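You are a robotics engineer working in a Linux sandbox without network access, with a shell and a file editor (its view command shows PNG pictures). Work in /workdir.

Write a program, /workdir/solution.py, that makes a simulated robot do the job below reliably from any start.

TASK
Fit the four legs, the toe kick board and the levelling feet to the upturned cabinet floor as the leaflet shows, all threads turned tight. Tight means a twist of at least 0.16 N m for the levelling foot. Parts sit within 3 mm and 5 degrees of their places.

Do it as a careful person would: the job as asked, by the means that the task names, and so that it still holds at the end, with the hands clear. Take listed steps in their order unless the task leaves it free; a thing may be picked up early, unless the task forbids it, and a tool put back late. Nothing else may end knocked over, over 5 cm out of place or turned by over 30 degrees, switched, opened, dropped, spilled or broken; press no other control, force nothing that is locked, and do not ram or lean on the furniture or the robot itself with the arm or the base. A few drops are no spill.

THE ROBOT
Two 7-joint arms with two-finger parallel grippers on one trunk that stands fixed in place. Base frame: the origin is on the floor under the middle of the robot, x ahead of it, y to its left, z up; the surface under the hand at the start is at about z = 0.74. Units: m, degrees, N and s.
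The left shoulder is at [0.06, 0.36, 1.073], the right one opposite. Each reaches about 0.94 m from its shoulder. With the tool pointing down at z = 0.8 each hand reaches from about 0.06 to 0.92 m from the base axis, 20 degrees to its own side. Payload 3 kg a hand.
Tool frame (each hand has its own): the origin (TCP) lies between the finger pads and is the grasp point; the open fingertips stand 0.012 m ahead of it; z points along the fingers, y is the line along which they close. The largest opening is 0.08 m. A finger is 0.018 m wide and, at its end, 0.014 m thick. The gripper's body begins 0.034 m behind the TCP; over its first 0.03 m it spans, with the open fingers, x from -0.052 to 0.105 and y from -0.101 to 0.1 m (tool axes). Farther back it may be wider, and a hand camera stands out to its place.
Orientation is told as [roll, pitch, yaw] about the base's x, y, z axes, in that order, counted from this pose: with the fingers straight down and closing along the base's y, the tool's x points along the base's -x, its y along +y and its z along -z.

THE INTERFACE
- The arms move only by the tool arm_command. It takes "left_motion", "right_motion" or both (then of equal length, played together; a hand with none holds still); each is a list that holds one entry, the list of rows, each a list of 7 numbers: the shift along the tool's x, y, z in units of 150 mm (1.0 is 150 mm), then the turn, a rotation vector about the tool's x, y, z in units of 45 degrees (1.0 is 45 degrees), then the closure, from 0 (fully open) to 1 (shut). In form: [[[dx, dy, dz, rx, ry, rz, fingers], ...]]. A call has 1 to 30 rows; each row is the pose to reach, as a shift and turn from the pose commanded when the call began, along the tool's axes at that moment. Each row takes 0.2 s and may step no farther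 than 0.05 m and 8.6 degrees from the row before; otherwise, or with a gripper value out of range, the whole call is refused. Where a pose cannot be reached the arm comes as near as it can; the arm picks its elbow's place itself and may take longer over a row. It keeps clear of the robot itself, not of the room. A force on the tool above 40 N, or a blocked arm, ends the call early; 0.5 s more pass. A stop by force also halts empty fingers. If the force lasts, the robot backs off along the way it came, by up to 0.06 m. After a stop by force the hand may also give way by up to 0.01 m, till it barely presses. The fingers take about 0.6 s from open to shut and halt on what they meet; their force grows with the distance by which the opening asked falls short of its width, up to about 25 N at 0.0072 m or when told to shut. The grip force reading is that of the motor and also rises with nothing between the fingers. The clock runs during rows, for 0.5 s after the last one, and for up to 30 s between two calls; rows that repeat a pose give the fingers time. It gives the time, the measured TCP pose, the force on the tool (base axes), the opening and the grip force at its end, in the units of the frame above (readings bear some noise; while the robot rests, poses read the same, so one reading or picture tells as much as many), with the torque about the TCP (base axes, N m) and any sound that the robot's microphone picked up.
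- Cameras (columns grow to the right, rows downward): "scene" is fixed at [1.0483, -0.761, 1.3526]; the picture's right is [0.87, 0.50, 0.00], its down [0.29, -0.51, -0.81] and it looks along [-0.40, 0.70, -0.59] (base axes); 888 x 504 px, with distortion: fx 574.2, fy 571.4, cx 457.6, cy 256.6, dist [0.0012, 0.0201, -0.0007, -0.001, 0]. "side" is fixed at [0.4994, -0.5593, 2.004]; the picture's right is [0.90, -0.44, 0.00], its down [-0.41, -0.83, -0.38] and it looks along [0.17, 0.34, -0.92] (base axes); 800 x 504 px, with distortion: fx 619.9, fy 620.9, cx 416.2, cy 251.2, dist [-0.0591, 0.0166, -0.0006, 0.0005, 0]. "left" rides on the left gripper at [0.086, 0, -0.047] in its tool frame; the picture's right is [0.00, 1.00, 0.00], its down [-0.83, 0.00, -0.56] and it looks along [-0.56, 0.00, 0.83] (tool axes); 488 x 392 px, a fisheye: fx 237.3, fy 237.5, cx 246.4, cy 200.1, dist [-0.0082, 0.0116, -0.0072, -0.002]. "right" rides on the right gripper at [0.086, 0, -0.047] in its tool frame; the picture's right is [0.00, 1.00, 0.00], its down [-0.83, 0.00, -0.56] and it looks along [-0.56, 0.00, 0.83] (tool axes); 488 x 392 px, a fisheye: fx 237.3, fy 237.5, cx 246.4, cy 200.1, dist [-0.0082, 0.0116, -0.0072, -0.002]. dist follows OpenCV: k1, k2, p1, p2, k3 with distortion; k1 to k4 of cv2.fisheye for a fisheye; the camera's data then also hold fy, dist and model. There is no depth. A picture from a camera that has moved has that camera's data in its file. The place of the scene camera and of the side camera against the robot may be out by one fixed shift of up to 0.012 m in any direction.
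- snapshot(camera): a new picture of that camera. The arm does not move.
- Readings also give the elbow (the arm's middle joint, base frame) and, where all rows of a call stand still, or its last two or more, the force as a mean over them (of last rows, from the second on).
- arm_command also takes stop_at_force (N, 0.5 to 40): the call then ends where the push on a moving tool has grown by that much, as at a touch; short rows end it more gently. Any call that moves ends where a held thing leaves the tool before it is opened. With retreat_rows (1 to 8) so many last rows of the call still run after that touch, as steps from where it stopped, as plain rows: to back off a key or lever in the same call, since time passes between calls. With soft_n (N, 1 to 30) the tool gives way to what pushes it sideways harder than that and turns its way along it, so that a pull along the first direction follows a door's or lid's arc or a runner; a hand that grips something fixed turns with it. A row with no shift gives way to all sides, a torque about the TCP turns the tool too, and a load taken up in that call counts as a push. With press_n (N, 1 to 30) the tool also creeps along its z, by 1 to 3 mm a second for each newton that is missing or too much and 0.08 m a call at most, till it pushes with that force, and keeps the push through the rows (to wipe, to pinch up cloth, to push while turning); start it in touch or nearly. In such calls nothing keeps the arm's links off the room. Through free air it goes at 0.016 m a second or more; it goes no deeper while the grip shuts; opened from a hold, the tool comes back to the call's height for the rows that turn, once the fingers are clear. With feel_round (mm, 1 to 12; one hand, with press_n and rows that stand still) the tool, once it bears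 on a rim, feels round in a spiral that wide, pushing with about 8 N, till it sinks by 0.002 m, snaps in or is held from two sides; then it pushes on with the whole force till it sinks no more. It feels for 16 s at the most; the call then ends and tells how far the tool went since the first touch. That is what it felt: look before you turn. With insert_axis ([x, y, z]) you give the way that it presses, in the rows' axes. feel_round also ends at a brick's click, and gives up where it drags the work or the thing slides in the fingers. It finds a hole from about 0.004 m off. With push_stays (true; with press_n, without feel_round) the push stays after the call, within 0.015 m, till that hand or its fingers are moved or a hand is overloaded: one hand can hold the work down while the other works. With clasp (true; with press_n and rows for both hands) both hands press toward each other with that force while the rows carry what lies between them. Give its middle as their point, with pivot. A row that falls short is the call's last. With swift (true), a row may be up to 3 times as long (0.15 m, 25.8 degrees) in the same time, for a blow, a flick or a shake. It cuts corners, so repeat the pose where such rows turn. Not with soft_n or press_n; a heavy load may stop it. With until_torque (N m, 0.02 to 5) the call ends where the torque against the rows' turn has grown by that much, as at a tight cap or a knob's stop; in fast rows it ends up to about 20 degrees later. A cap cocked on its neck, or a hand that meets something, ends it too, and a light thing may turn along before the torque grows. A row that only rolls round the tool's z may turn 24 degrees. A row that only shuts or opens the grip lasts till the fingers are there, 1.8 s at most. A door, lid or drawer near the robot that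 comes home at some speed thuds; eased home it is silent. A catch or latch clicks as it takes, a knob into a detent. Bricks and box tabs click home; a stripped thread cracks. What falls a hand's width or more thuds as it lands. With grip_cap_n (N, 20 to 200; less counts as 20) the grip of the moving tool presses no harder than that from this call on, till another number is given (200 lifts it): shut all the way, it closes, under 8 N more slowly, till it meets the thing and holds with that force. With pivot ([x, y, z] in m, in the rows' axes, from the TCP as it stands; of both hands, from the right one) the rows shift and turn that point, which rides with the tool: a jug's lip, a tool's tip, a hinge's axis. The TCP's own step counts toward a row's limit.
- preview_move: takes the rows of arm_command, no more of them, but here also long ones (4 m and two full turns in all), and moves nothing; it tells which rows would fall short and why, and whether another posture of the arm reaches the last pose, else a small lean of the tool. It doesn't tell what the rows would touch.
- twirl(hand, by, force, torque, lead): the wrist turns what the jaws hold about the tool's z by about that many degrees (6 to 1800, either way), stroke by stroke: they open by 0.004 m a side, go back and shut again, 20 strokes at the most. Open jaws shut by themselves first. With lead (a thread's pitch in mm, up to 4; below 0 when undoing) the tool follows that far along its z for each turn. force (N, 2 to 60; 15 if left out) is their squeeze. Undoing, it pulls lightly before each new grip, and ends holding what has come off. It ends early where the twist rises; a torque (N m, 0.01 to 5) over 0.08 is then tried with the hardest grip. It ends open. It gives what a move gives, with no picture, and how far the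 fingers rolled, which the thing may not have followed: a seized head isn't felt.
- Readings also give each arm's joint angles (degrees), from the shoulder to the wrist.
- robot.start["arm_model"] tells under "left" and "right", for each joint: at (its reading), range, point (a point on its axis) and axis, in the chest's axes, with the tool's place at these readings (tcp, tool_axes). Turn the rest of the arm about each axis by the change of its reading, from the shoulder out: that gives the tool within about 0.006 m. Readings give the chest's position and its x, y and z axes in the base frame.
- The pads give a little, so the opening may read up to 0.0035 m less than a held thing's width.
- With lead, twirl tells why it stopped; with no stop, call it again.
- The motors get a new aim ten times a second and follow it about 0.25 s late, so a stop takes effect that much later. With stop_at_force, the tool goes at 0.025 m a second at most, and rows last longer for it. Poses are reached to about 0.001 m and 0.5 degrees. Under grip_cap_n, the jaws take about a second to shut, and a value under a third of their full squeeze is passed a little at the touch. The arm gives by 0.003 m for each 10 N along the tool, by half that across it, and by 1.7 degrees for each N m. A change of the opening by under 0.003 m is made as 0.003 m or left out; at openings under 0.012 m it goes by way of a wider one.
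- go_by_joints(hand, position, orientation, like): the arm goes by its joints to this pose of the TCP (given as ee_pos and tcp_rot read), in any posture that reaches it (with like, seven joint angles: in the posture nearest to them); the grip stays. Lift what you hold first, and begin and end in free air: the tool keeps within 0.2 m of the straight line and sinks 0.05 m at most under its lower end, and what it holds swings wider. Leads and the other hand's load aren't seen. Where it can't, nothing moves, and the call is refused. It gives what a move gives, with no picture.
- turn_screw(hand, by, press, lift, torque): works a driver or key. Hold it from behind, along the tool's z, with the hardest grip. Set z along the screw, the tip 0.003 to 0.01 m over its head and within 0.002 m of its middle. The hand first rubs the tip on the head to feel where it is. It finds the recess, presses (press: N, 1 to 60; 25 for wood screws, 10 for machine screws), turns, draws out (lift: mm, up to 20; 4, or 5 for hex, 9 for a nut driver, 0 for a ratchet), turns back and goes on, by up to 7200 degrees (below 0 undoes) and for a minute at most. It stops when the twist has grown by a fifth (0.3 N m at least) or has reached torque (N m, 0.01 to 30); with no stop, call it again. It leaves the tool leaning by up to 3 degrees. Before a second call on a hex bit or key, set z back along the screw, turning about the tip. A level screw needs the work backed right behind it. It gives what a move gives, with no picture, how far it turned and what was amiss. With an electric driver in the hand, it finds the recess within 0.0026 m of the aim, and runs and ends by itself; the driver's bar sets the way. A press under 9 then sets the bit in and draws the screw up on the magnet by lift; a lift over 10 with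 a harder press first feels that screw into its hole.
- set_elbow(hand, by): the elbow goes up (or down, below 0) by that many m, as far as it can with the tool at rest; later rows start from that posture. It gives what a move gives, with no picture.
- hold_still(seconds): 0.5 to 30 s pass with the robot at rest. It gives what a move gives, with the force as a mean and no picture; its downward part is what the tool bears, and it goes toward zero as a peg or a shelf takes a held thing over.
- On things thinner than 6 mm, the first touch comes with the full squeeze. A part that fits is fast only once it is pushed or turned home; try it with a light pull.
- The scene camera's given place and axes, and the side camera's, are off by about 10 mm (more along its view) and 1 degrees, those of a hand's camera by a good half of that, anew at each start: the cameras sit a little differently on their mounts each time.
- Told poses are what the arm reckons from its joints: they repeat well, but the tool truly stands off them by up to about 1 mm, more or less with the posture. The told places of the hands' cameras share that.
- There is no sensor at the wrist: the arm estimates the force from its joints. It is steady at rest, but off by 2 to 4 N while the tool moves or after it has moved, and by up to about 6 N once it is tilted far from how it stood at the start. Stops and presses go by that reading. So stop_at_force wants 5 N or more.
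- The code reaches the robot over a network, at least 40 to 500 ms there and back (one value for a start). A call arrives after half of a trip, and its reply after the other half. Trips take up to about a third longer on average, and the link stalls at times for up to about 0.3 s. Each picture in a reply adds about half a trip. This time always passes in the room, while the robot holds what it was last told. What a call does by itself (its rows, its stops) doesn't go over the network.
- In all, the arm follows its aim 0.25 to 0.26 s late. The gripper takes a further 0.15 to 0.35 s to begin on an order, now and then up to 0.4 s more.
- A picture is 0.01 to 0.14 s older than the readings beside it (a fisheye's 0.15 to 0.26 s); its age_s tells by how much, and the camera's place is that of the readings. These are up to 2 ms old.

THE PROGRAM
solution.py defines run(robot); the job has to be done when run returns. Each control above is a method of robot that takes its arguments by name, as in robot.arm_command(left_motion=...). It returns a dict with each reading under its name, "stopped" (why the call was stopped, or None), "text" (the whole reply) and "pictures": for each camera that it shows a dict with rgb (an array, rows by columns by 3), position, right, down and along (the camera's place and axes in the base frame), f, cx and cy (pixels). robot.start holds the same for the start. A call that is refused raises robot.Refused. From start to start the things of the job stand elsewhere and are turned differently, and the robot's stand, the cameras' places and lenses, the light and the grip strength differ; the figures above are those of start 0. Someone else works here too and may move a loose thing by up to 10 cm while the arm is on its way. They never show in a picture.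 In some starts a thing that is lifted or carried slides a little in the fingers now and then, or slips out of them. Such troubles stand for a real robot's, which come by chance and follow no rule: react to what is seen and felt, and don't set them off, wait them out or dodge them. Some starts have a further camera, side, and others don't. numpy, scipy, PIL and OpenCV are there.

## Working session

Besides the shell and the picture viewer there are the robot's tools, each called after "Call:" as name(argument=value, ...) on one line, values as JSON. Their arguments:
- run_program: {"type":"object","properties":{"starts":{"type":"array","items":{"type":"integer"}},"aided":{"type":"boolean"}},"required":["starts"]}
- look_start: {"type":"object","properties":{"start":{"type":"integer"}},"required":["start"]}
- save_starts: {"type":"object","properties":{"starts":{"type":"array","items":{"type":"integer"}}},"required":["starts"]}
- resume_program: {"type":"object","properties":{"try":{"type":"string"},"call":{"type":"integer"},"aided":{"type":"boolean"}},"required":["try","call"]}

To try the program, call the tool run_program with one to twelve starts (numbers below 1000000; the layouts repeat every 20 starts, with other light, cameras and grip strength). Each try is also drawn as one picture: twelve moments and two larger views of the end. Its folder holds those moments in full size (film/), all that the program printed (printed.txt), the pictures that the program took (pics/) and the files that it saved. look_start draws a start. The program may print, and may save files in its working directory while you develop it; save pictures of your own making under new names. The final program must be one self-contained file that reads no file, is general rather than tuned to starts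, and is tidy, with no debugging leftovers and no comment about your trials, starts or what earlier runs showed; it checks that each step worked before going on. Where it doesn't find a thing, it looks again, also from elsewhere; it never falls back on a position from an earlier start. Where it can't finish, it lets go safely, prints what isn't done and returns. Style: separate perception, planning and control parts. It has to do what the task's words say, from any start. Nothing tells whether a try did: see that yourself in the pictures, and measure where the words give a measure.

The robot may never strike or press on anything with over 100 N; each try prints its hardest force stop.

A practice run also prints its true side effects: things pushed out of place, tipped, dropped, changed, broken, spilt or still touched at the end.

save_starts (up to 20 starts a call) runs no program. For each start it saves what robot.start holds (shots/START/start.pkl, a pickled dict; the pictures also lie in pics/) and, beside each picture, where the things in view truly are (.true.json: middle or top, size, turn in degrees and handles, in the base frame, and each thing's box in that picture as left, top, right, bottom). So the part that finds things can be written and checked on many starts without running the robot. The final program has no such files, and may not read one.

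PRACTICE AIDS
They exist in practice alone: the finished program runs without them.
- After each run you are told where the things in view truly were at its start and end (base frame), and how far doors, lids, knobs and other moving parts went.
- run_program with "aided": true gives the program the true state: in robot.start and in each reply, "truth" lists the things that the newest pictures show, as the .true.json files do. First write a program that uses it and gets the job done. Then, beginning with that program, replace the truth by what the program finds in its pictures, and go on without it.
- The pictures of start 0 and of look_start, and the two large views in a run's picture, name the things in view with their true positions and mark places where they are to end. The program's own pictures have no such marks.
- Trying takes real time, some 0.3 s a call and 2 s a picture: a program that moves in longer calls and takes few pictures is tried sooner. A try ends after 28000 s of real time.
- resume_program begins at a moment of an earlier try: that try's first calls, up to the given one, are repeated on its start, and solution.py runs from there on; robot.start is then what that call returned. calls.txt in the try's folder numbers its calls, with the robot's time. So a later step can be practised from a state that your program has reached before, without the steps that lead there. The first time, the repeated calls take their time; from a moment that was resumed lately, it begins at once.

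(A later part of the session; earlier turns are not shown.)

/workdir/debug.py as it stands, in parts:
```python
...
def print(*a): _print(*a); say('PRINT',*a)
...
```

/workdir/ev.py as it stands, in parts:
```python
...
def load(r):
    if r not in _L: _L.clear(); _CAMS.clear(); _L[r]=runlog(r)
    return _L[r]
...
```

```bash
cd /workdir && cat src/p3_planning.py src/p4_control.py
```

```text
# =============================================================================================
# Planning
# =============================================================================================

WRIST_BACK, WRIST_OFFSET, WRIST_RADIUS, ARM_LENGTH = 0.207, 0.088, 0.1, 0.719
MOST_TILT, MOST_ROLL, LEAST_SPARE, HOVER = 66, 148, 0.004, 0.055
LANE = 0.7  # how far ahead a part is both well in from the table's edge and well within reach
HAND_POINTS = surface_points(HAND_SOLIDS, 0.06)
FINGER_POINTS = surface_points(finger_solids(0.05), 0.06)


def tool_at(position, heading=0.0, tilt=0.0):
    """A tool pose whose fingers point down and, by the tilt, toward the heading."""
    return upright(position, heading) @ turn(Y, -tilt) @ TOOL_DOWN


class Reach:
    """Where an arm can take its tool.  The methods take one pose or many."""

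    def __init__(self, shoulder):
        self.shoulder, self.side = shoulder, np.sign(shoulder[1])
        self.rest = tool_at(shoulder + (0.44, 0.09 * self.side, -0.02))

    def _inward(self, tools):
        """The direction across the tool in which the wrist stands off toward the shoulder."""
        along, back = tools[..., :3, 2], self.shoulder - tools[..., :3, 3]
        return unit(back - along * np.sum(back * along, axis=-1, keepdims=True))

    def wrist(self, tools):
        return tools[..., :3, 3] - WRIST_BACK * tools[..., :3, 2] + WRIST_OFFSET * self._inward(tools)

    def spare(self, tools):
        """By how much the arm could stretch farther."""
        return ARM_LENGTH - np.linalg.norm(self.wrist(tools) - self.shoulder, axis=-1)

    def roll(self, tools):
        """How far the last joint is from the middle of its range."""
        inward = self._inward(tools)
        sine, cosine = (np.sum(inward * tools[..., :3, axis], axis=-1) for axis in (1, 0))
        return wrap(np.degrees(np.arctan2(sine, cosine)) + 45 * self.side)

    def heading(self, position):
        return np.degrees(np.arctan2(position[1] - self.shoulder[1], position[0] - self.shoulder[0]))

    def strain(self, tools):
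        """How awkward tool poses are; inf where they are out of reach or meet the table."""
        tilt, spare, roll = angle_between(tools[..., :3, 2], -Z), self.spare(tools), self.roll(tools)
        lowest = [(tools[..., 2, :3] @ points.T).min(axis=-1) + tools[..., 2, 3] - TABLE_Z
                  for points in (FINGER_POINTS, HAND_POINTS)]
        possible = ((tilt < MOST_TILT) & (spare > LEAST_SPARE) & (np.abs(roll) < MOST_ROLL)
                    & (lowest[0] > 0.001) & (lowest[1] > 0.005)
                    & (self.wrist(tools)[..., 2] > TABLE_Z + WRIST_RADIUS))
        cost = ((tilt / 25) ** 2 + ((roll - 45 * self.side) / 200) ** 2
                + np.maximum(np.abs(roll) - 130, 0) / 12 + np.maximum(0.018 - spare, 0) / 0.02)
        return np.where(possible, cost, np.inf)

    def between(self, start, goal, count=40):
        """Poses on the straight way between two, turning the way round that the last joint allows."""
        poses = []
        for share in np.linspace(0, 1, count):
            along = unit((1 - share) * start[:3, 2] + share * goal[:3, 2])
            pose = shift((1 - share) * start[:3, 3] + share * goal[:3, 3])
            across = unit(np.cross(along, -X))
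            pose[:3, :3] = np.column_stack([np.cross(across, along), across, along])
            roll = (1 - share) * self.roll(start) + share * self.roll(goal)
            poses.append(pose @ turn(Z, self.roll(pose) - roll))
        return np.array(poses)

    def vantages(self, centre):
        """Tool poses from which the camera sees a spot on the table from several sides."""
        poses = []
        for turned, tilt, height in ((80, 0, 0.93), (0, 0, 0.99), (0, 28, 0.95), (-95, 0, 0.93)):
            facing = upright([*centre[:2], height], self.heading(centre) + turned * self.side)
            pose = facing @ tool_at((-0.05 - 0.004 * tilt, 0, 0), 0, tilt)
            while self.spare(pose) < 0.02:
                pose[:2, 3] += 0.01 * unit(self.shoulder - pose[:3, 3])[:2]
            poses.append(pose)
        return poses


# ---- Keeping clear of things

class Obstacles:
    """Points on the surfaces of some things."""

    def __init__(self, things):
        self.points = np.vstack([np.zeros((0, 3))] + [transform(thing.pose, SURFACES[thing.kind])
                                                      for thing in things])

    def gap(self, solids, pose, most=0.1):
        """The distance to some solids at a pose, up to a limit."""
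        low = np.min([solid.centre - solid.half for solid in solids], axis=0) - most
        high = np.max([solid.centre + solid.half for solid in solids], axis=0) + most
        points = transform(invert(pose), self.points)
        points = points[np.all((points > low) & (points < high), axis=1)]
        return min(signed_distance(solid, points).min(initial=most) for solid in solids)

    def admit(self, reach, tool, opening, margin=0.0007):
        """Whether the fingers, the hand and the wrist have room."""
        wide = margin + 0.005
        return (self.gap(finger_solids(opening), tool, margin) >= margin and self.gap(HAND_SOLIDS, tool, wide) >= wide
                and np.linalg.norm(self.points - reach.wrist(tool), axis=1).min(initial=1) > WRIST_RADIUS + margin)

    def admit_from_above(self, reach, tool, opening):
        """Whether they have room all the way down to a pose."""
        return all(self.admit(reach, raised(tool, rise), opening) for rise in np.linspace(0, HOVER, 5))


def clear_over(base, tool):
    """A tool pose, raised as far as it takes for the fingertips not to catch on a thing as they shut."""
    return raised(tool, max(0.003 - gap_to([base], transform(tool, FINGER_POINTS)), 0))


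def route(reach, start, goal, opening, obstacles, load=None):
    """Waypoints from above a start to above a goal, no higher than it takes to pass over everything.

    A load that could roll away is kept low all along, and well in from the table's edge.
    """
    def passable(tool):
        if not obstacles.admit(reach, tool, opening, 0.012):
            return False
        if load is None:
            return True
        hanging = raised(tool @ invert(start) @ load.pose, -0.015)
        return (obstacles.gap(load.solids, hanging, 0.012) >= 0.012
                and transform(hanging, SURFACES[load.kind])[:, 2].min() > TABLE_Z + 0.012)

    crossing, lowest = reach.between(start, goal), min(start[2, 3], goal[2, 3])
    rolls = load is not None and load.solids[0].round
    if rolls:
        bent, from_ends = crossing.copy(), np.abs(crossing[:, 1, 3:] - crossing[[0, -1], 1, 3]).min(axis=1)
        bent[:, 0, 3] += np.minimum(from_ends / 0.05, 1) * (LANE - bent[:, 0, 3])
        if reach.spare(bent).min() > LEAST_SPARE:
            crossing = bent
    for height in np.arange(lowest, 1.05, 0.01):
        crossing[:, 2, 3] = np.maximum(crossing[:, 2, 3], height)
        if all(map(passable, crossing[::2])):
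            break
    if rolls:
        for tool in crossing:
            while tool[2, 3] > lowest and passable(raised(tool, -0.01)) and reach.strain(raised(tool, -0.03)) < np.inf:
                tool[2, 3] -= 0.01
        crossing[:, 2, 3] = maximum_filter1d(crossing[:, 2, 3], 5)
    return list(crossing)


# ---- Grasps, as tool poses in the frame of the part

# The approach is where the fingers shut; the hold is where the tool then is against the part.
Grasp = namedtuple("Grasp", "approach hold opening cost")
TILTS = [*range(-40, 41, 5), *range(-140, -45, 10), *range(50, 141, 10)]
FINGER_ROOM = 0.024


def round_grasps(point, width, backs, cost=0.0, headings=range(0, 360, 15), tilts=TILTS):
    """Grasps across a round body from all sides; backs tells what it costs to stay back by so much."""
    return [Grasp(pose, pose, min(width + FINGER_ROOM, FULL_OPENING), cost + extra)
            for heading in headings for tilt in tilts for tool in [tool_at(point, heading, tilt)]
            for back, extra in backs.items() for pose in [tool @ shift(0, 0, -back)]]


def plate_grasps():
    """Grasps on the board's long edges.

    Taken askew, the plate turns flat to the pads as they shut; far askew, friction may keep it from that.
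    """
    grasps = []
    for over, x, heading, tilt, askew in itertools.product((0, 180), (0, -0.025, 0.025, -0.05, 0.05), (0, 180),
                                                           (0, -15, -30), range(-54, 55, 9)):
        hold = turn(Y, over) @ tool_at((x, 0, BOARD_HEIGHT / 2 - 0.022 - 0.00015 * tilt), heading, tilt)
        approach = hold @ shift(0, 0, -0.004 * bool(askew)) @ turn(X, askew)
        cost = abs(x) * 40 + abs(askew) / 9 + max(abs(askew) - 36, 0) / 3
        grasps.append(Grasp(approach, hold, 0.04 + abs(askew) * 0.0007, cost))
    return grasps


GRASPS = {
    "leg": [grasp for below, cost in ((0.025, 0), (0.012, 0.7), (0.04, 0.7)) for grasp in round_grasps(
        (0, 0, LEG_HEIGHT - below), 2 * LEG_RADIUS, {0: 0, 0.003: 0.2, 0.006: 0.5, 0.01: 1.5}, cost)],
    "foot": (round_grasps((0, 0, FOOT_THICKNESS / 2), 2 * FOOT_RADIUS, {0: 0, 0.007: 0.1, 0.0095: 0.3, 0.012: 1})
             + round_grasps((0, 0, -0.017), 2 * STUD_RADIUS, {0: 0}, 1, tilts=range(-150, 151, 5))),
    "board": plate_grasps(),
}
BODY_POINTS = {"leg": [(0, 0, 0.036), (0, 0, 0.018), (0, 0, 0.055)], "foot": [(0, 0, 0.002)],
               "board": [(x, -RING_OFFSET, np.mean(RING_Z)) for x in (-0.105, 0.105)]}
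# A grasp on a ring is good enough for turning the board over on the table.
TABLE_GRASPS = {**GRASPS, "board": GRASPS["board"] + [
    grasp for ring in BODY_POINTS["board"]
    for grasp in round_grasps(ring, 2 * RING_RADIUS, {0: 0, 0.004: 0.5}, 4, (-90, 90), range(-140, 141, 5))]}


def rough_grasps(part):
    """Grasps from above, however a part lies: good only for getting it out of a corner."""
    return [Grasp(pose, pose, FULL_OPENING, grasp.cost)
            for point in transform(part.pose, BODY_POINTS[part.kind])
            for grasp in round_grasps(point, 0, {0: 0, 0.004: 0.3, 0.008: 1}, tilts=range(-30, 31, 15))
            for pose in [invert(part.pose) @ grasp.approach]
            if part.kind == "foot" or abs(pose[2, 1]) < 0.65]


def floor_grasps(scene):
    """Grasps by which to draw the floor along: on each socket, or on the topmost part in it."""
    grasps = []
    for x, y in SOCKETS:
        point, width = (x, y, 0.02), SOCKET_WIDTH
        for part in scene.riders(scene.floor):
            seat = transform(invert(scene.floor.pose), part.pose[:3, 3])
            if part.kind != "board" and np.hypot(seat[0] - x, seat[1] - y) < 0.02:
                rise, radius = (LEG_HEIGHT - 0.03, LEG_RADIUS) if part.kind == "leg" else (FOOT_THICKNESS, FOOT_RADIUS)
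                point, width = seat + rise * Z, 2 * radius
        grasps += round_grasps(point, width, {0: 0}, 20 * point[2] + 2 * y, QUARTER_TURNS, (0, -15, 15))
    return grasps


# ---- Choosing what goes where

class Move(namedtuple("Move", "cost arm part grasp place yaw")):
    """A part taken by a grasp and put in a place.  Start and end are the tool's poses."""

    @property
    def start(self):
        return self.part.pose @ self.grasp.approach

    @property
    def end(self):
        return self.place.pose(self.yaw) @ self.grasp.hold


Drag = namedtuple("Drag", "arm part start end")
CRADLE_OPENING, HANDY_DISTANCE, EASY_REACH = 0.016, 0.68, 0.84
AWKWARD = 3.2  # the cost from which on a move is better made in two
TWISTS = (0, 5, -5, 10, -10)  # degrees by which a spigot that jams is tried

# How a part may be laid on the table: by how much it is tipped over when it is let go, how high
# above the table that is, and by how much it is tipped over when it has settled.
RESTS = {"leg": [(90, 0, 90)], "foot": [(56, 0, 56), (76, 0.008, 56), (80, 0.02, 56)],
         "board": [(30, 0, 36), (5, 0, 36), (-90, 0, -90), (-145, 0, -90)]}
SPINS = {"leg": range(0, 360, 15), "foot": range(0, 360, 15), "board": (0,)}


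def on_table(kind, pose):
    """The pose in which a part touches the table, straight over or under another pose."""
    return raised(pose, TABLE_Z - transform(pose, SURFACES[kind])[:, 2].min())


class Planner:
    """Chooses arms, grasps and places from what is believed about the scene."""

    def __init__(self, scene, arms):
        self.scene, self.arms = scene, arms
        self.failed_tools, self.openings = [], {}

    def _distrust(self, tools):
        """What it costs to try again tool poses like those that did not work; twice is enough."""
        failures = sum((np.linalg.norm(tools[..., :3, 3] - failed[:3, 3], axis=-1) < 0.015)
                       & (np.sum(tools[..., :3, :3] * failed[:3, :3], axis=(-2, -1)) > 2.88)
                       for failed in self.failed_tools)
        return np.where(failures < 2, 3.0 * failures, np.inf)

    def _within_reach(self, part, pose, places, arms, grasps):
        """The moves of a part from a pose (None: it is in the hand) to the places, the easiest first."""
        approaches, holds, _, costs = (np.array(column) for column in zip(*grasps))
        picks = dict.fromkeys(arms, costs)
        if pose is not None:
            tools = pose @ approaches
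            picks = {arm: costs + arm.reach.strain(tools) + self._distrust(tools) for arm in arms}
        targets = [(arm, place, yaw) for arm in arms for place in places for yaw in place.yaws]
        table = np.full((len(targets), len(grasps)), np.inf)
        for row, (arm, place, yaw) in zip(table, targets):
            usable = np.isfinite(picks[arm])
            tools = place.pose(yaw) @ holds[usable]
            row[usable] = picks[arm][usable] + arm.reach.strain(tools) + self._distrust(tools)
        possible = np.flatnonzero(np.isfinite(table))
        for index in possible[np.argsort(table.flat[possible])]:
            arm, place, yaw = targets[index // len(grasps)]
            yield Move(table.flat[index], arm, part, grasps[index % len(grasps)], place, yaw)

    def _opening(self, arm, tool, widest, obstacles):
        """How far the fingers can be open on their way down to a pose; None if there is no room."""
        key = arm, tool.tobytes()
        if key not in self.openings:
            self.openings[key] = next((opening for opening in (widest, widest - FINGER_ROOM / 2)
                                       if obstacles.admit_from_above(arm.reach, tool, opening)), None)
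        return self.openings[key]

    def moves(self, part, places, pose=None, grasps=None):
        """The moves of a part to the places for which there is also room, the easiest first.

        They begin where the part is, be that in a hand, or else at a given pose.
        """
        holders = [arm for arm in self.arms if arm.load is part and pose is None]
        if holders:
            grasps = [Grasp(arm.hold, arm.hold, min(arm.opening + FINGER_ROOM, FULL_OPENING), 0) for arm in holders]
        pose = part.pose if pose is None else pose
        riders = self.scene.riders(part)
< truncated lines 298-341 >
...        yield from self.clearings(part)

    def relays(self, part, goals):
        """Moves to a stand from which a part gets to the goals with ease, if that is less awkward in all."""
        direct = next((move.cost for move in self.moves(part, goals)), np.inf)
        stands = [stand for stand in self.scene.free(self.scene.stands[part.kind])
                  if direct > AWKWARD and self.least_cost(part, stand.pose(), goals) < 1]
        yield from (move for move in itertools.islice(self.moves(part, stands), 4) if move.cost < direct - 0.5)

    def detours(self, part, goals):
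        """Moves that put a part in a stand or on the table so that it can be taken better from there."""
        stands = self.scene.free(self.scene.stands[part.kind])
        if part.place is None:
            yield from itertools.islice(self.moves(part, stands), 4)
        rests = [(Place(None, raised(on_table(part.kind, spot @ turn(X, tipped)), height), SPINS[part.kind]),
                  on_table(part.kind, spot @ turn(X, settled)))
                 for tipped, height, settled in RESTS[part.kind] for spot in self.free_spots(part, turn(X, settled))]
        for further in range(1 + (part.kind == "board")):
            yield from self.layings(part, None, rests, goals + stands, further)
        grasps = rough_grasps(part)
        for place in self.places_aside(part):
            yield from itertools.islice(self.moves(part, [place], grasps=grasps), 2)

    def layings(self, part, pose, rests, places, further):
        """Moves onto the table from which a part gets to one of the places by so many further layings.

        Each rest is a place in which to let go and the pose in which the part then settles.
        """
        for release, settled in rests:
            moves = list(itertools.islice(self.moves(part, [release], pose, TABLE_GRASPS[part.kind]), 2))
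            if moves and any(self.layings(part, settled, rests[::3], places, further - 1) if further
                             else self.moves(part, places, settled)):
                yield from moves

    def clearings(self, part):
        """Moves that take the nearest other parts out of the work again, to make room around a part."""
        for other in sorted(self.scene.removable(), key=lambda other: distance(other.pose, part.pose)):
            if distance(other.pose, part.pose) < 0.3:
                yield from itertools.islice(self.moves(other, self.scene.free(self.scene.stands[other.kind])), 4)

    def free_spots(self, part, attitude):
        """Level poses on which a part, tipped as given, would lie clear of all else; the handiest first."""
        room, points, spots = self.scene.room_for(part), table_points(0.02).reshape(-1, 3), []
        trouble = np.abs(points[:, 0] - HANDY_DISTANCE) + np.linalg.norm(points - part.pose[:3, 3], axis=1) / 2
        for arm in self.arms:
            if arm.load is part:
                trouble += 5 * np.maximum(np.linalg.norm(points - arm.reach.shoulder, axis=1) - EASY_REACH, 0)
        for heading in range(0, 360, 30):
            footprint = transform(turn(Z, heading) @ attitude, SURFACES[part.kind][::5])
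            least = value_under(room, points[:, None] + footprint).min(axis=1)
            merit = np.where(least > 0.025, 4 * np.minimum(least, 0.07), -np.inf) - trouble
            for _ in range(4):
                best = merit.argmax()
                if np.isfinite(merit[best]):
                    spots.append((merit[best], upright(points[best], heading)))
                merit[np.linalg.norm(points - points[best], axis=1) < 0.1] = -np.inf
        return [spot for _, spot in sorted(spots, key=lambda spot: -spot[0])]

    def places_aside(self, part):
        """Places on the table for a part that stays tipped as it is."""
        attitude = shift(-part.pose[:3, 3]) @ part.pose
        return [Place(None, on_table(part.kind, spot @ attitude)) for spot in self.free_spots(part, attitude)]

    def drags(self, part):
        """Ways to draw a part into the open with the fingertips pressed on top of it, the best first."""
        surface = transform(part.pose, surface_points(part.solids[:1], 0.004))
        top = surface[surface[:, 2] > surface[:, 2].max() - 0.002].mean(axis=0)
        obstacles, walls = Obstacles(self.scene.known(part)), Obstacles(self.scene.known(part))
        walls.points = walls.points[walls.points[:, 2] > surface[:, 2].min() + 0.004]
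        ways = {}
        for direction, length in itertools.product(range(0, 360, 30), (0.05, 0.03)):
            way = length * turn(Z, direction)[:3, 0]
            gaps = [walls.gap(part.solids, shift(share * way) @ part.pose) for share in (0, 0.25, 0.5, 1)]
            if min(gaps) > min(gaps[0], 0) - 0.001 and self.scene.is_over_table(surface + way):
                ways[gaps[-1] - abs(top[0] + way[0] - HANDY_DISTANCE) / 2] = way
        for merit in sorted(ways, reverse=True):
            options = []
            for arm, heading, tilt in itertools.product(self.arms, range(0, 360, 15), (0, 20, -20, -35, -50)):
                start = tool_at(top + FINGERTIP * Z, heading, tilt)
                tools = np.array([shift(share * ways[merit]) @ start for share in (0, 0.5, 1)])
                cost = arm.reach.strain(tools).max() + self._distrust(start) + abs(start[:3, 1] @ part.pose[:3, 2])
                if cost < np.inf and all(obstacles.admit_from_above(arm.reach, tool, CRADLE_OPENING) for tool in tools):
                    options.append((cost, Drag(arm, part, start, tools[-1])))
            yield from (drag for _, drag in sorted(options, key=lambda option: option[0])[:2])

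    def twists(self, move):
        """The turns in which to try a part in its place, as far as the hand has room for them."""
        obstacles = Obstacles(self.scene.known(move.part))
        gaps = {twist: obstacles.gap(HAND_SOLIDS, move.place.pose(move.yaw + twist) @ move.grasp.hold, 0.018)
                for twist in (TWISTS if move.part.kind == "leg" else (0,))}
        return [twist for twist, gap in gaps.items() if gap > gaps[0] - 0.003]

    def socket_spare(self, floor_pose):
        """By how much the arms could stretch farther when working straight down at the farthest socket."""
        tools = np.array([tool_at(transform(floor_pose, (x, y, LEG_HEIGHT + 0.05))) for x, y in SOCKETS])
        return np.max([arm.reach.spare(tools) for arm in self.arms], axis=0).min()

    def is_handy(self, working_pose, askew):
        """Whether the floor lies near enough to its working place, and turned from it by so much at most."""
        pose = self.scene.floor.pose
        return (self.socket_spare(pose) > 0.025 and distance(pose, working_pose) < 0.025
                and abs(wrap(yaw_of(pose) - yaw_of(working_pose))) < askew)

    def working_place(self):
        """The nearest place for the floor, square to the robot, with all sockets in reach and room around it."""
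        floor, obstacles = self.scene.floor, Obstacles(self.scene.known(self.scene.floor))
        steps = sorted(itertools.product(np.arange(-0.25, 0.25, 0.005), repeat=2), key=lambda step: np.hypot(*step))
        for room in (0.075, 0.05, 0.02):
            for step in steps:
                pose = upright(floor.pose[:3, 3] + (*step, 0), -90)
                if self.socket_spare(pose) > 0.05 and obstacles.gap(floor.solids[:1], pose) > room:
                    return Place(None, pose)
        return None


# =============================================================================================
# Control
# =============================================================================================

SHIFT_UNIT, TURN_UNIT, ROWS_A_CALL, TURN_A_ROW, ROLL_A_ROW = 0.15, 45.0, 22, 7.5, 20
LIGHT_GRIP, FULL_GRIP = 20, 200
# How far the tool goes in a row.
LONGEST_STEP, FREE_STEP, NEAR_STEP, FEELING_STEP, SLOW_STEP, CREEPING_STEP = 0.045, 0.035, 0.02, 0.01, 0.008, 0.002


class Mishap(Exception):
    """A step went wrong in a way that another look and another try may mend."""


def spaced(waypoints, step):
    """Evenly spaced poses along waypoints, from after the first to the last."""
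    turns = [rotation_between(a, b) for a, b in zip(waypoints, waypoints[1:])]
    efforts = np.cumsum([0] + [max(distance(a, b) / step, np.linalg.norm(turned) / TURN_A_ROW, 1e-6)
                               for a, b, turned in zip(waypoints, waypoints[1:], turns)])
    poses = []
    for index in np.interp(np.linspace(0, efforts[-1], int(efforts[-1]) + 2)[1:], efforts, range(len(efforts))):
        k = min(int(index), len(turns) - 1)
        share = index - k
        pose = waypoints[k] @ turn(turns[k], share * np.linalg.norm(turns[k]))
        pose[:3, 3] += share * (waypoints[k + 1][:3, 3] - waypoints[k][:3, 3])
        poses.append(pose)
    return poses


class Arm:
    """One arm with its gripper and its camera, and the part that it holds."""

    def __init__(self, robot, name):
        self.robot, self.name = robot, name
        self.reach = Reach(np.add(robot.start["chest position"], robot.start["arm_model"][name]["point"][0]))
        self.closure, self.load, self.hold, self.at_work = 0.0, None, None, False
        self._read(robot.start)
        self.camera = HandCamera(robot.start["pictures"][name], self.pose)

    def _read(self, reply):
        self.pose = shift(reply[self.name + "_ee_pos"])
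        self.pose[:3, :3] = Rotation.from_euler("xyz", reply[self.name + "_tcp_rot"], degrees=True).as_matrix()
        self.pose = self.pose @ TOOL_DOWN
        self.opening, self.stopped = reply[self.name + "_gripper_width"], reply.get("stopped") or ""
        self.twist = -self.pose[:3, 2] @ reply[self.name + "_moment"]
        if self.load:
            self.load.pose = self.pose @ invert(self.hold)
            if "left the tool" in self.stopped or self.opening < 0.004:
                part, self.load = self.load, None
                part.lose()
                raise Mishap(f"the {part.kind} left the fingers")

    def _motion(self, poses):
        rows = [[*transform(invert(self.pose), pose[:3, 3]) / SHIFT_UNIT,
                 *rotation_between(self.pose, pose) / TURN_UNIT, self.closure] for pose in poses]
        return {self.name + "_motion": [np.array(rows).tolist()]}

    def _call(self, control, **arguments):
        try:
            self._read(control(**arguments))
        except self.robot.Refused as refusal:
            raise Mishap(f"a call for the {self.name} arm was refused: {refusal}") from refusal

    def _command(self, poses, **options):
        """Goes along poses, by more rows to the first of them if the last call fell short."""
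        poses = [*spaced([self.pose, poses[0]], LONGEST_STEP), *poses[1:]]
        self._call(self.robot.arm_command, **self._motion(poses), **options)

    def can_follow(self, waypoints):
        try:
            return "short" not in self.robot.preview_move(**self._motion(waypoints))["text"]
        except self.robot.Refused:
            return False

    def follow(self, stretches):
        """Goes through free air along stretches, each some waypoints and a step, and comes to rest."""
        poses = [self.pose]
        for waypoints, step in stretches:
            poses += spaced([poses[-1], *waypoints], step)
        poses = poses[1:] + poses[-1:] * 3
        for part in np.array_split(poses, -(-len(poses) // ROWS_A_CALL)):
            self._command(part)
            if self.stopped:
                self.at_work = True
                raise Mishap(f"the {self.name} arm was stopped: {self.stopped}")

    def go(self, goal, step=NEAR_STEP):
        self.follow([([goal], step)])

    def feel_toward(self, waypoints, force, step=FEELING_STEP):
        """Goes slowly along waypoints till the push grows by a force.  Returns whether it got there."""
        poses = spaced([self.pose, *waypoints], step)
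        for part in np.array_split(poses + poses[-1:], -(-len(poses) // ROWS_A_CALL)):
            self._command(part, stop_at_force=force)
            if self.stopped:
                return False
        return True

    def feel_for_hole(self, force):
        """Presses the held part down on a rim and feels round for the hole."""
        self._command([self.pose] * 3, press_n=force, feel_round=4, insert_axis=list(-self.pose[2, :3]))

    def press(self, force):
        """Creeps along the fingers till they press with a force."""
        self._command([self.pose] * 4, press_n=force)

    def press_toward(self, goal, force):
        """Goes slowly to a pose while it keeps pressing down with a force."""
        self._command(spaced([self.pose, goal], 0.004), press_n=force, insert_axis=list(-self.pose[2, :3]))

    def wait(self, seconds):
        self._call(self.robot.hold_still, seconds=seconds)

    def aim_opening(self, width):
        """Sets the opening that the fingers go to with the next motion."""
        self.closure = float(np.clip(1 - width / FULL_OPENING, 0, 1))

    def coming_opening(self):
        """The opening that the fingers will have on the next motion."""
        return self.opening if self.load else (1 - self.closure) * FULL_OPENING

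    def shut(self, **options):
        """Shuts the fingers.  Returns whether something is between them."""
        self.aim_opening(0)
        self._command([self.pose], **options)
        return self.opening > 0.006

    def take(self, part, hold):
        self.load, self.hold, part.place = part, hold, None

    def release(self, width=FULL_OPENING):
        self.load = None
        self.aim_opening(width)
        self._command([self.pose], grip_cap_n=FULL_GRIP)

    def roll(self, degrees, **options):
        """Turns the tool about its own axis; above 0 is the way that screws in."""
        angles = np.linspace(0, degrees, int(np.ceil(abs(degrees) / ROLL_A_ROW)) + 1)[1:]
        rows = [[0, 0, 0, 0, 0, float(angle) / TURN_UNIT, self.closure] for angle in angles]
        self._call(self.robot.arm_command, **{self.name + "_motion": [rows]}, **options)
        if self.stopped:
            raise Mishap(f"the {self.name} arm was stopped: {self.stopped}")

    def meets_twist(self, torque):
        """Grips lightly, turns by small steps and lets go.  Returns whether the twist rose by a torque.

        The twist is read between the steps, since the reading is steady only at rest.
        """
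        width = self.opening
        if not self.shut(grip_cap_n=LIGHT_GRIP):
            raise Mishap("there was nothing between the fingers to turn")
        enough = self.twist + torque
        for _ in range(10):
            self.roll(4)
            if self.twist > enough:
                break
        met = self.twist > enough
        self.release(width)
        return met

    def look(self):
        view = View(self.camera, self.robot.snapshot(camera=self.name)["pictures"][self.name], self.opening)
        self.pose = view.told_tool
        if self.load:
            self.load.pose = self.pose @ invert(self.hold)
        return view
```

```bash
cd /workdir && ls runs/069_start168 runs/069_start168/film; sed -n 250,300p runs/069_start168/calls.txt | cut -c1-200; cat runs/069_start168/printed.txt; ls runs/069_start168/pics | tail -60 | tr '\n' ' '; cat mont.py
```

```text
runs/069_start168:
calls.txt
film
film.png
pics
printed.txt
solution.py

runs/069_start168/film:
00_0s.png
01_43s.png
02_91s.png
03_147s.png
04_211s.png
05_265s.png
06_371s.png
07_461s.png
08_641s.png
09_887s.png
10_991s.png
11_1113s.png
250 498.3 s snapshot
251 498.8 s preview_move
252 502.4 s arm_command
253 502.6 s snapshot
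254 504.3 s arm_command
255 507.5 s arm_command
256 509.3 s arm_command
257 511.6 s arm_command
258 511.9 s snapshot
259 516.0 s arm_command
260 517.6 s arm_command
261 518.9 s arm_command
262 520.9 s arm_command
263 526.0 s arm_command
264 530.8 s arm_command
265 531.0 s snapshot
266 535.1 s arm_command
267 535.4 s snapshot
268 538.1 s arm_command
269 538.3 s snapshot
270 543.0 s arm_command
271 543.2 s snapshot
272 552.7 s preview_move
273 557.3 s arm_command
274 557.5 s snapshot
275 559.2 s arm_command
276 562.3 s arm_command
277 564.2 s arm_command
278 566.3 s arm_command
279 566.5 s snapshot
280 570.1 s arm_command
281 570.3 s snapshot
282 572.0 s hold_still
283 577.7 s arm_command
284 579.6 s arm_command
285 581.0 s arm_command
286 582.9 s arm_command
287 587.5 s arm_command
288 587.7 s snapshot
289 591.8 s arm_command
290 592.1 s snapshot
291 594.8 s arm_command
292 595.0 s snapshot
293 599.7 s arm_command
294 599.9 s snapshot
295 608.0 s arm_command
296 611.5 s arm_command
297 611.8 s snapshot
298 615.8 s arm_command
299 616.0 s snapshot
300 618.8 s arm_command
Trying again: the foot left the fingers
Trying again: the right arm was stopped: stopped in row 10 (right hand): the force on the tool passed its limit at 48 N (the readings are from after the stop); the commanded pose is now the measured one
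Trying another way: the foot does not lie in the fingers as it should
Trying another way: the foot left the fingers
Trying again: the foot is not where it was
Trying again: the foot is not where it was
Trying again: the foot is not where it was
Trying again: the foot is not where it was
Trying again: the foot does not lie in the fingers as it should
Trying another way: the foot does not lie in the fingers as it should
Trying another way: there is no way to put the part down as it is held
Not done, since a foot is not to be found: 4 x foot
470_left.json 470_left.png 472_left.json 472_left.png 476_right.json 476_right.png 478_right.json 478_right.png 480_right.json 480_right.png 482_right.json 482_right.png 485_left.json 485_left.png 487_left.json 487_left.png 489_left.json 489_left.png 491_left.json 491_left.png 495_right.json 495_right.png 497_right.json 497_right.png 499_right.json 499_right.png 501_right.json 501_right.png 504_right.json 504_right.png 506_right.json 506_right.png 508_right.json 508_right.png 510_right.json 510_right.png 514_left.json 514_left.png 516_left.json 516_left.png 518_left.json 518_left.png 520_left.json 520_left.png 523_right.json 523_right.png 525_right.json 525_right.png 527_right.json 527_right.png 529_right.json 529_right.png 532_right.json 532_right.png 534_right.json 534_right.png 537_right.json 537_right.png 539_right.json 539_right.png import sys,glob,cv2,numpy as np
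def montage(files,out,cols=3,scale=1.0):
    ims=[cv2.imread(f) if isinstance(f,str) else f for f in files]
    ims=[cv2.resize(i,None,fx=scale,fy=scale,interpolation=cv2.INTER_CUBIC if scale>1 else cv2.INTER_AREA) for i in ims]
    h=max(i.shape[0] for i in ims);w=max(i.shape[1] for i in ims)
    rows=(len(ims)+cols-1)//cols; W=np.zeros((rows*h,cols*w,3),np.uint8)
    for k,i in enumerate(ims):
        W[k//cols*h:k//cols*h+i.shape[0],k%cols*w:k%cols*w+i.shape[1]]=i
        if isinstance(files[k],str): cv2.putText(W,files[k].split('/')[-1][:-4],(k%cols*w+3,k//cols*h+14),0,0.5,(0,255,255),1)
    cv2.imwrite(out,W)
if __name__=='__main__':
    montage(sys.argv[4:],sys.argv[1],int(sys.argv[2]),float(sys.argv[3]))
```

```bash
cd /workdir && P=runs/069_start168/pics; ls $P | grep -E '^2(5[3-9]|[6-9].)_.*png' | tr '\n' ' '; python mont.py m.png 3 1.0 $P/258_*.png $P/265_*.png $P/267_*.png $P/269_*.png $P/271_*.png $P/274_*.png $P/279_*.png $P/281_*.png $P/288_*.png
```

```text
254_right.png 256_right.png 261_right.png 265_right.png 269_left.png 274_left.png 277_left.png 279_left.png 284_left.png 287_left.png 290_left.png 295_left.png [ WARN:0@0.008] global loadsave.cpp:275 findDecoder imread_('runs/069_start168/pics/258_*.png'): can't open/read file: check file path/integrity
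[ WARN:0@0.016] global loadsave.cpp:275 findDecoder imread_('runs/069_start168/pics/267_*.png'): can't open/read file: check file path/integrity
[ WARN:0@0.022] global loadsave.cpp:275 findDecoder imread_('runs/069_start168/pics/271_*.png'): can't open/read file: check file path/integrity
[ WARN:0@0.035] global loadsave.cpp:275 findDecoder imread_('runs/069_start168/pics/281_*.png'): can't open/read file: check file path/integrity
[ WARN:0@0.035] global loadsave.cpp:275 findDecoder imread_('runs/069_start168/pics/288_*.png'): can't open/read file: check file path/integrity
Traceback (most recent call last):
  File "/workdir/mont.py", line 12, in <module>
    montage(sys.argv[4:],sys.argv[1],int(sys.argv[2]),float(sys.argv[3]))
    ~~~~~~~^^^^^^^^^^^^^^^^^^^^^^^^^^^^^^^^^^^^^^^^^^^^^^^^^^^^^^^^^^^^^^
  File "/workdir/mont.py", line 4, in montage
    ims=[cv2.resize(i,None,fx=scale,fy=scale,interpolation=cv2.INTER_CUBIC if scale>1 else cv2.INTER_AREA) for i in ims]
         ~~~~~~~~~~^^^^^^^^^^^^^^^^^^^^^^^^^^^^^^^^^^^^^^^^^^^^^^^^^^^^^^^^^^^^^^^^^^^^^^^^^^^^^^^^^^^^^^^
cv2.error: OpenCV(4.12.0) /io/opencv/modules/imgproc/src/resize.cpp:4208: error: (-215:Assertion failed) !ssize.empty() in function 'resize'
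```

View /workdir/m.png

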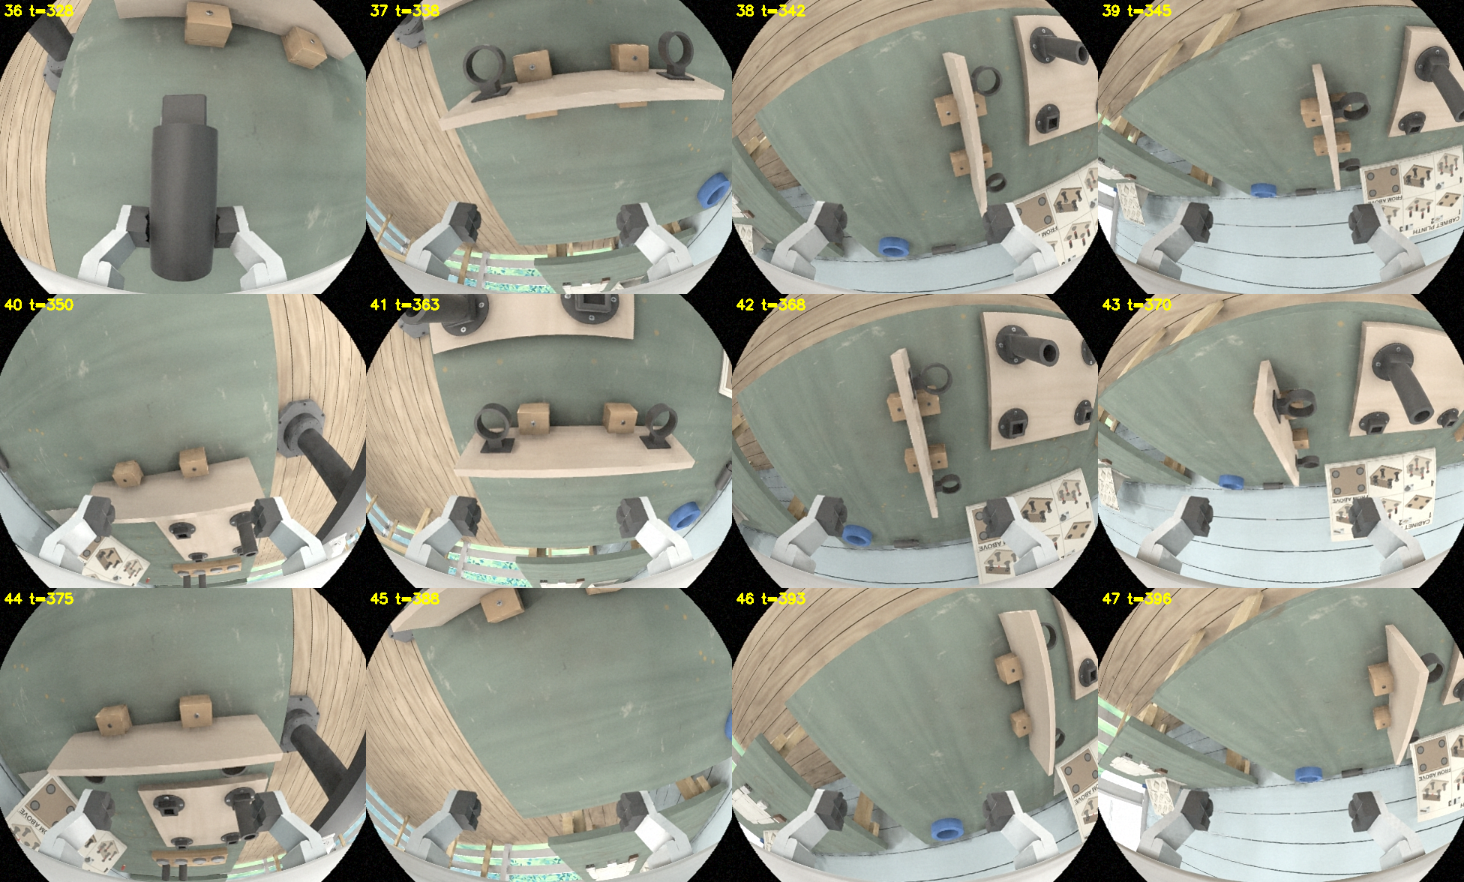

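```bash
cd /workdir && python - <<'E'
import glob,os
P='runs/069_start168'
calls=[l.split() for l in open(P+'/calls.txt') if l[0].isdigit()]
snaps=[c for c in calls if c[-1]=='snapshot']
pics=sorted(glob.glob(P+'/pics/*.png'))
pics=[p for p in pics if not os.path.basename(p).startswith('000')]
print(len(snaps),len(pics))
for c,p in zip(snaps,pics):
    if 225<=int(c[0])<=300: print(c[0],c[1],os.path.basename(p))
E
```

```text
169 169
226 457.5 261_right.png
229 461.2 265_right.png
233 471.0 269_left.png
238 480.3 274_left.png
240 486.5 277_left.png
242 488.6 279_left.png
247 494.3 284_left.png
250 498.3 287_left.png
253 502.6 290_left.png
258 511.9 295_left.png
265 531.0 303_right.png
267 535.4 305_right.png
269 538.3 307_right.png
271 543.2 309_right.png
274 557.5 313_right.png
279 566.5 318_right.png
281 570.3 320_right.png
288 587.7 328_right.png
290 592.1 330_right.png
292 595.0 332_right.png
294 599.9 334_right.png
297 611.8 338_right.png
299 616.0 340_right.png
```

```bash
cd /workdir && P=runs/069_start168/pics; python mont.py m.png 3 1.0 $P/295_*.png $P/303_*.png $P/305_*.png $P/307_*.png $P/309_*.png $P/313_*.png $P/318_*.png $P/320_*.png $P/328_*.png; python - <<'E'
import json,numpy as np
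for n in ('313','318','320'):
    d=json.load(open(f'/workdir/runs/069_start168/pics/{n}_right.json')); print(n,{k:(np.round(v,3).tolist() if isinstance(v,list) else v) for k,v in d.items() if k in('position','right','down','along')})
E
```

```text
313 {'position': [0.555, -0.146, 0.983], 'right': [-0.477, 0.878, 0.03], 'down': [0.74, 0.383, 0.553], 'along': [0.474, 0.286, -0.833]}
318 {'position': [0.552, -0.142, 0.954], 'right': [-0.47, 0.882, 0.026], 'down': [0.744, 0.38, 0.549], 'along': [0.475, 0.278, -0.835]}
320 {'position': [0.623, -0.094, 0.914], 'right': [-0.485, 0.874, 0.016], 'down': [0.721, 0.39, 0.572], 'along': [0.494, 0.29, -0.82]}
```

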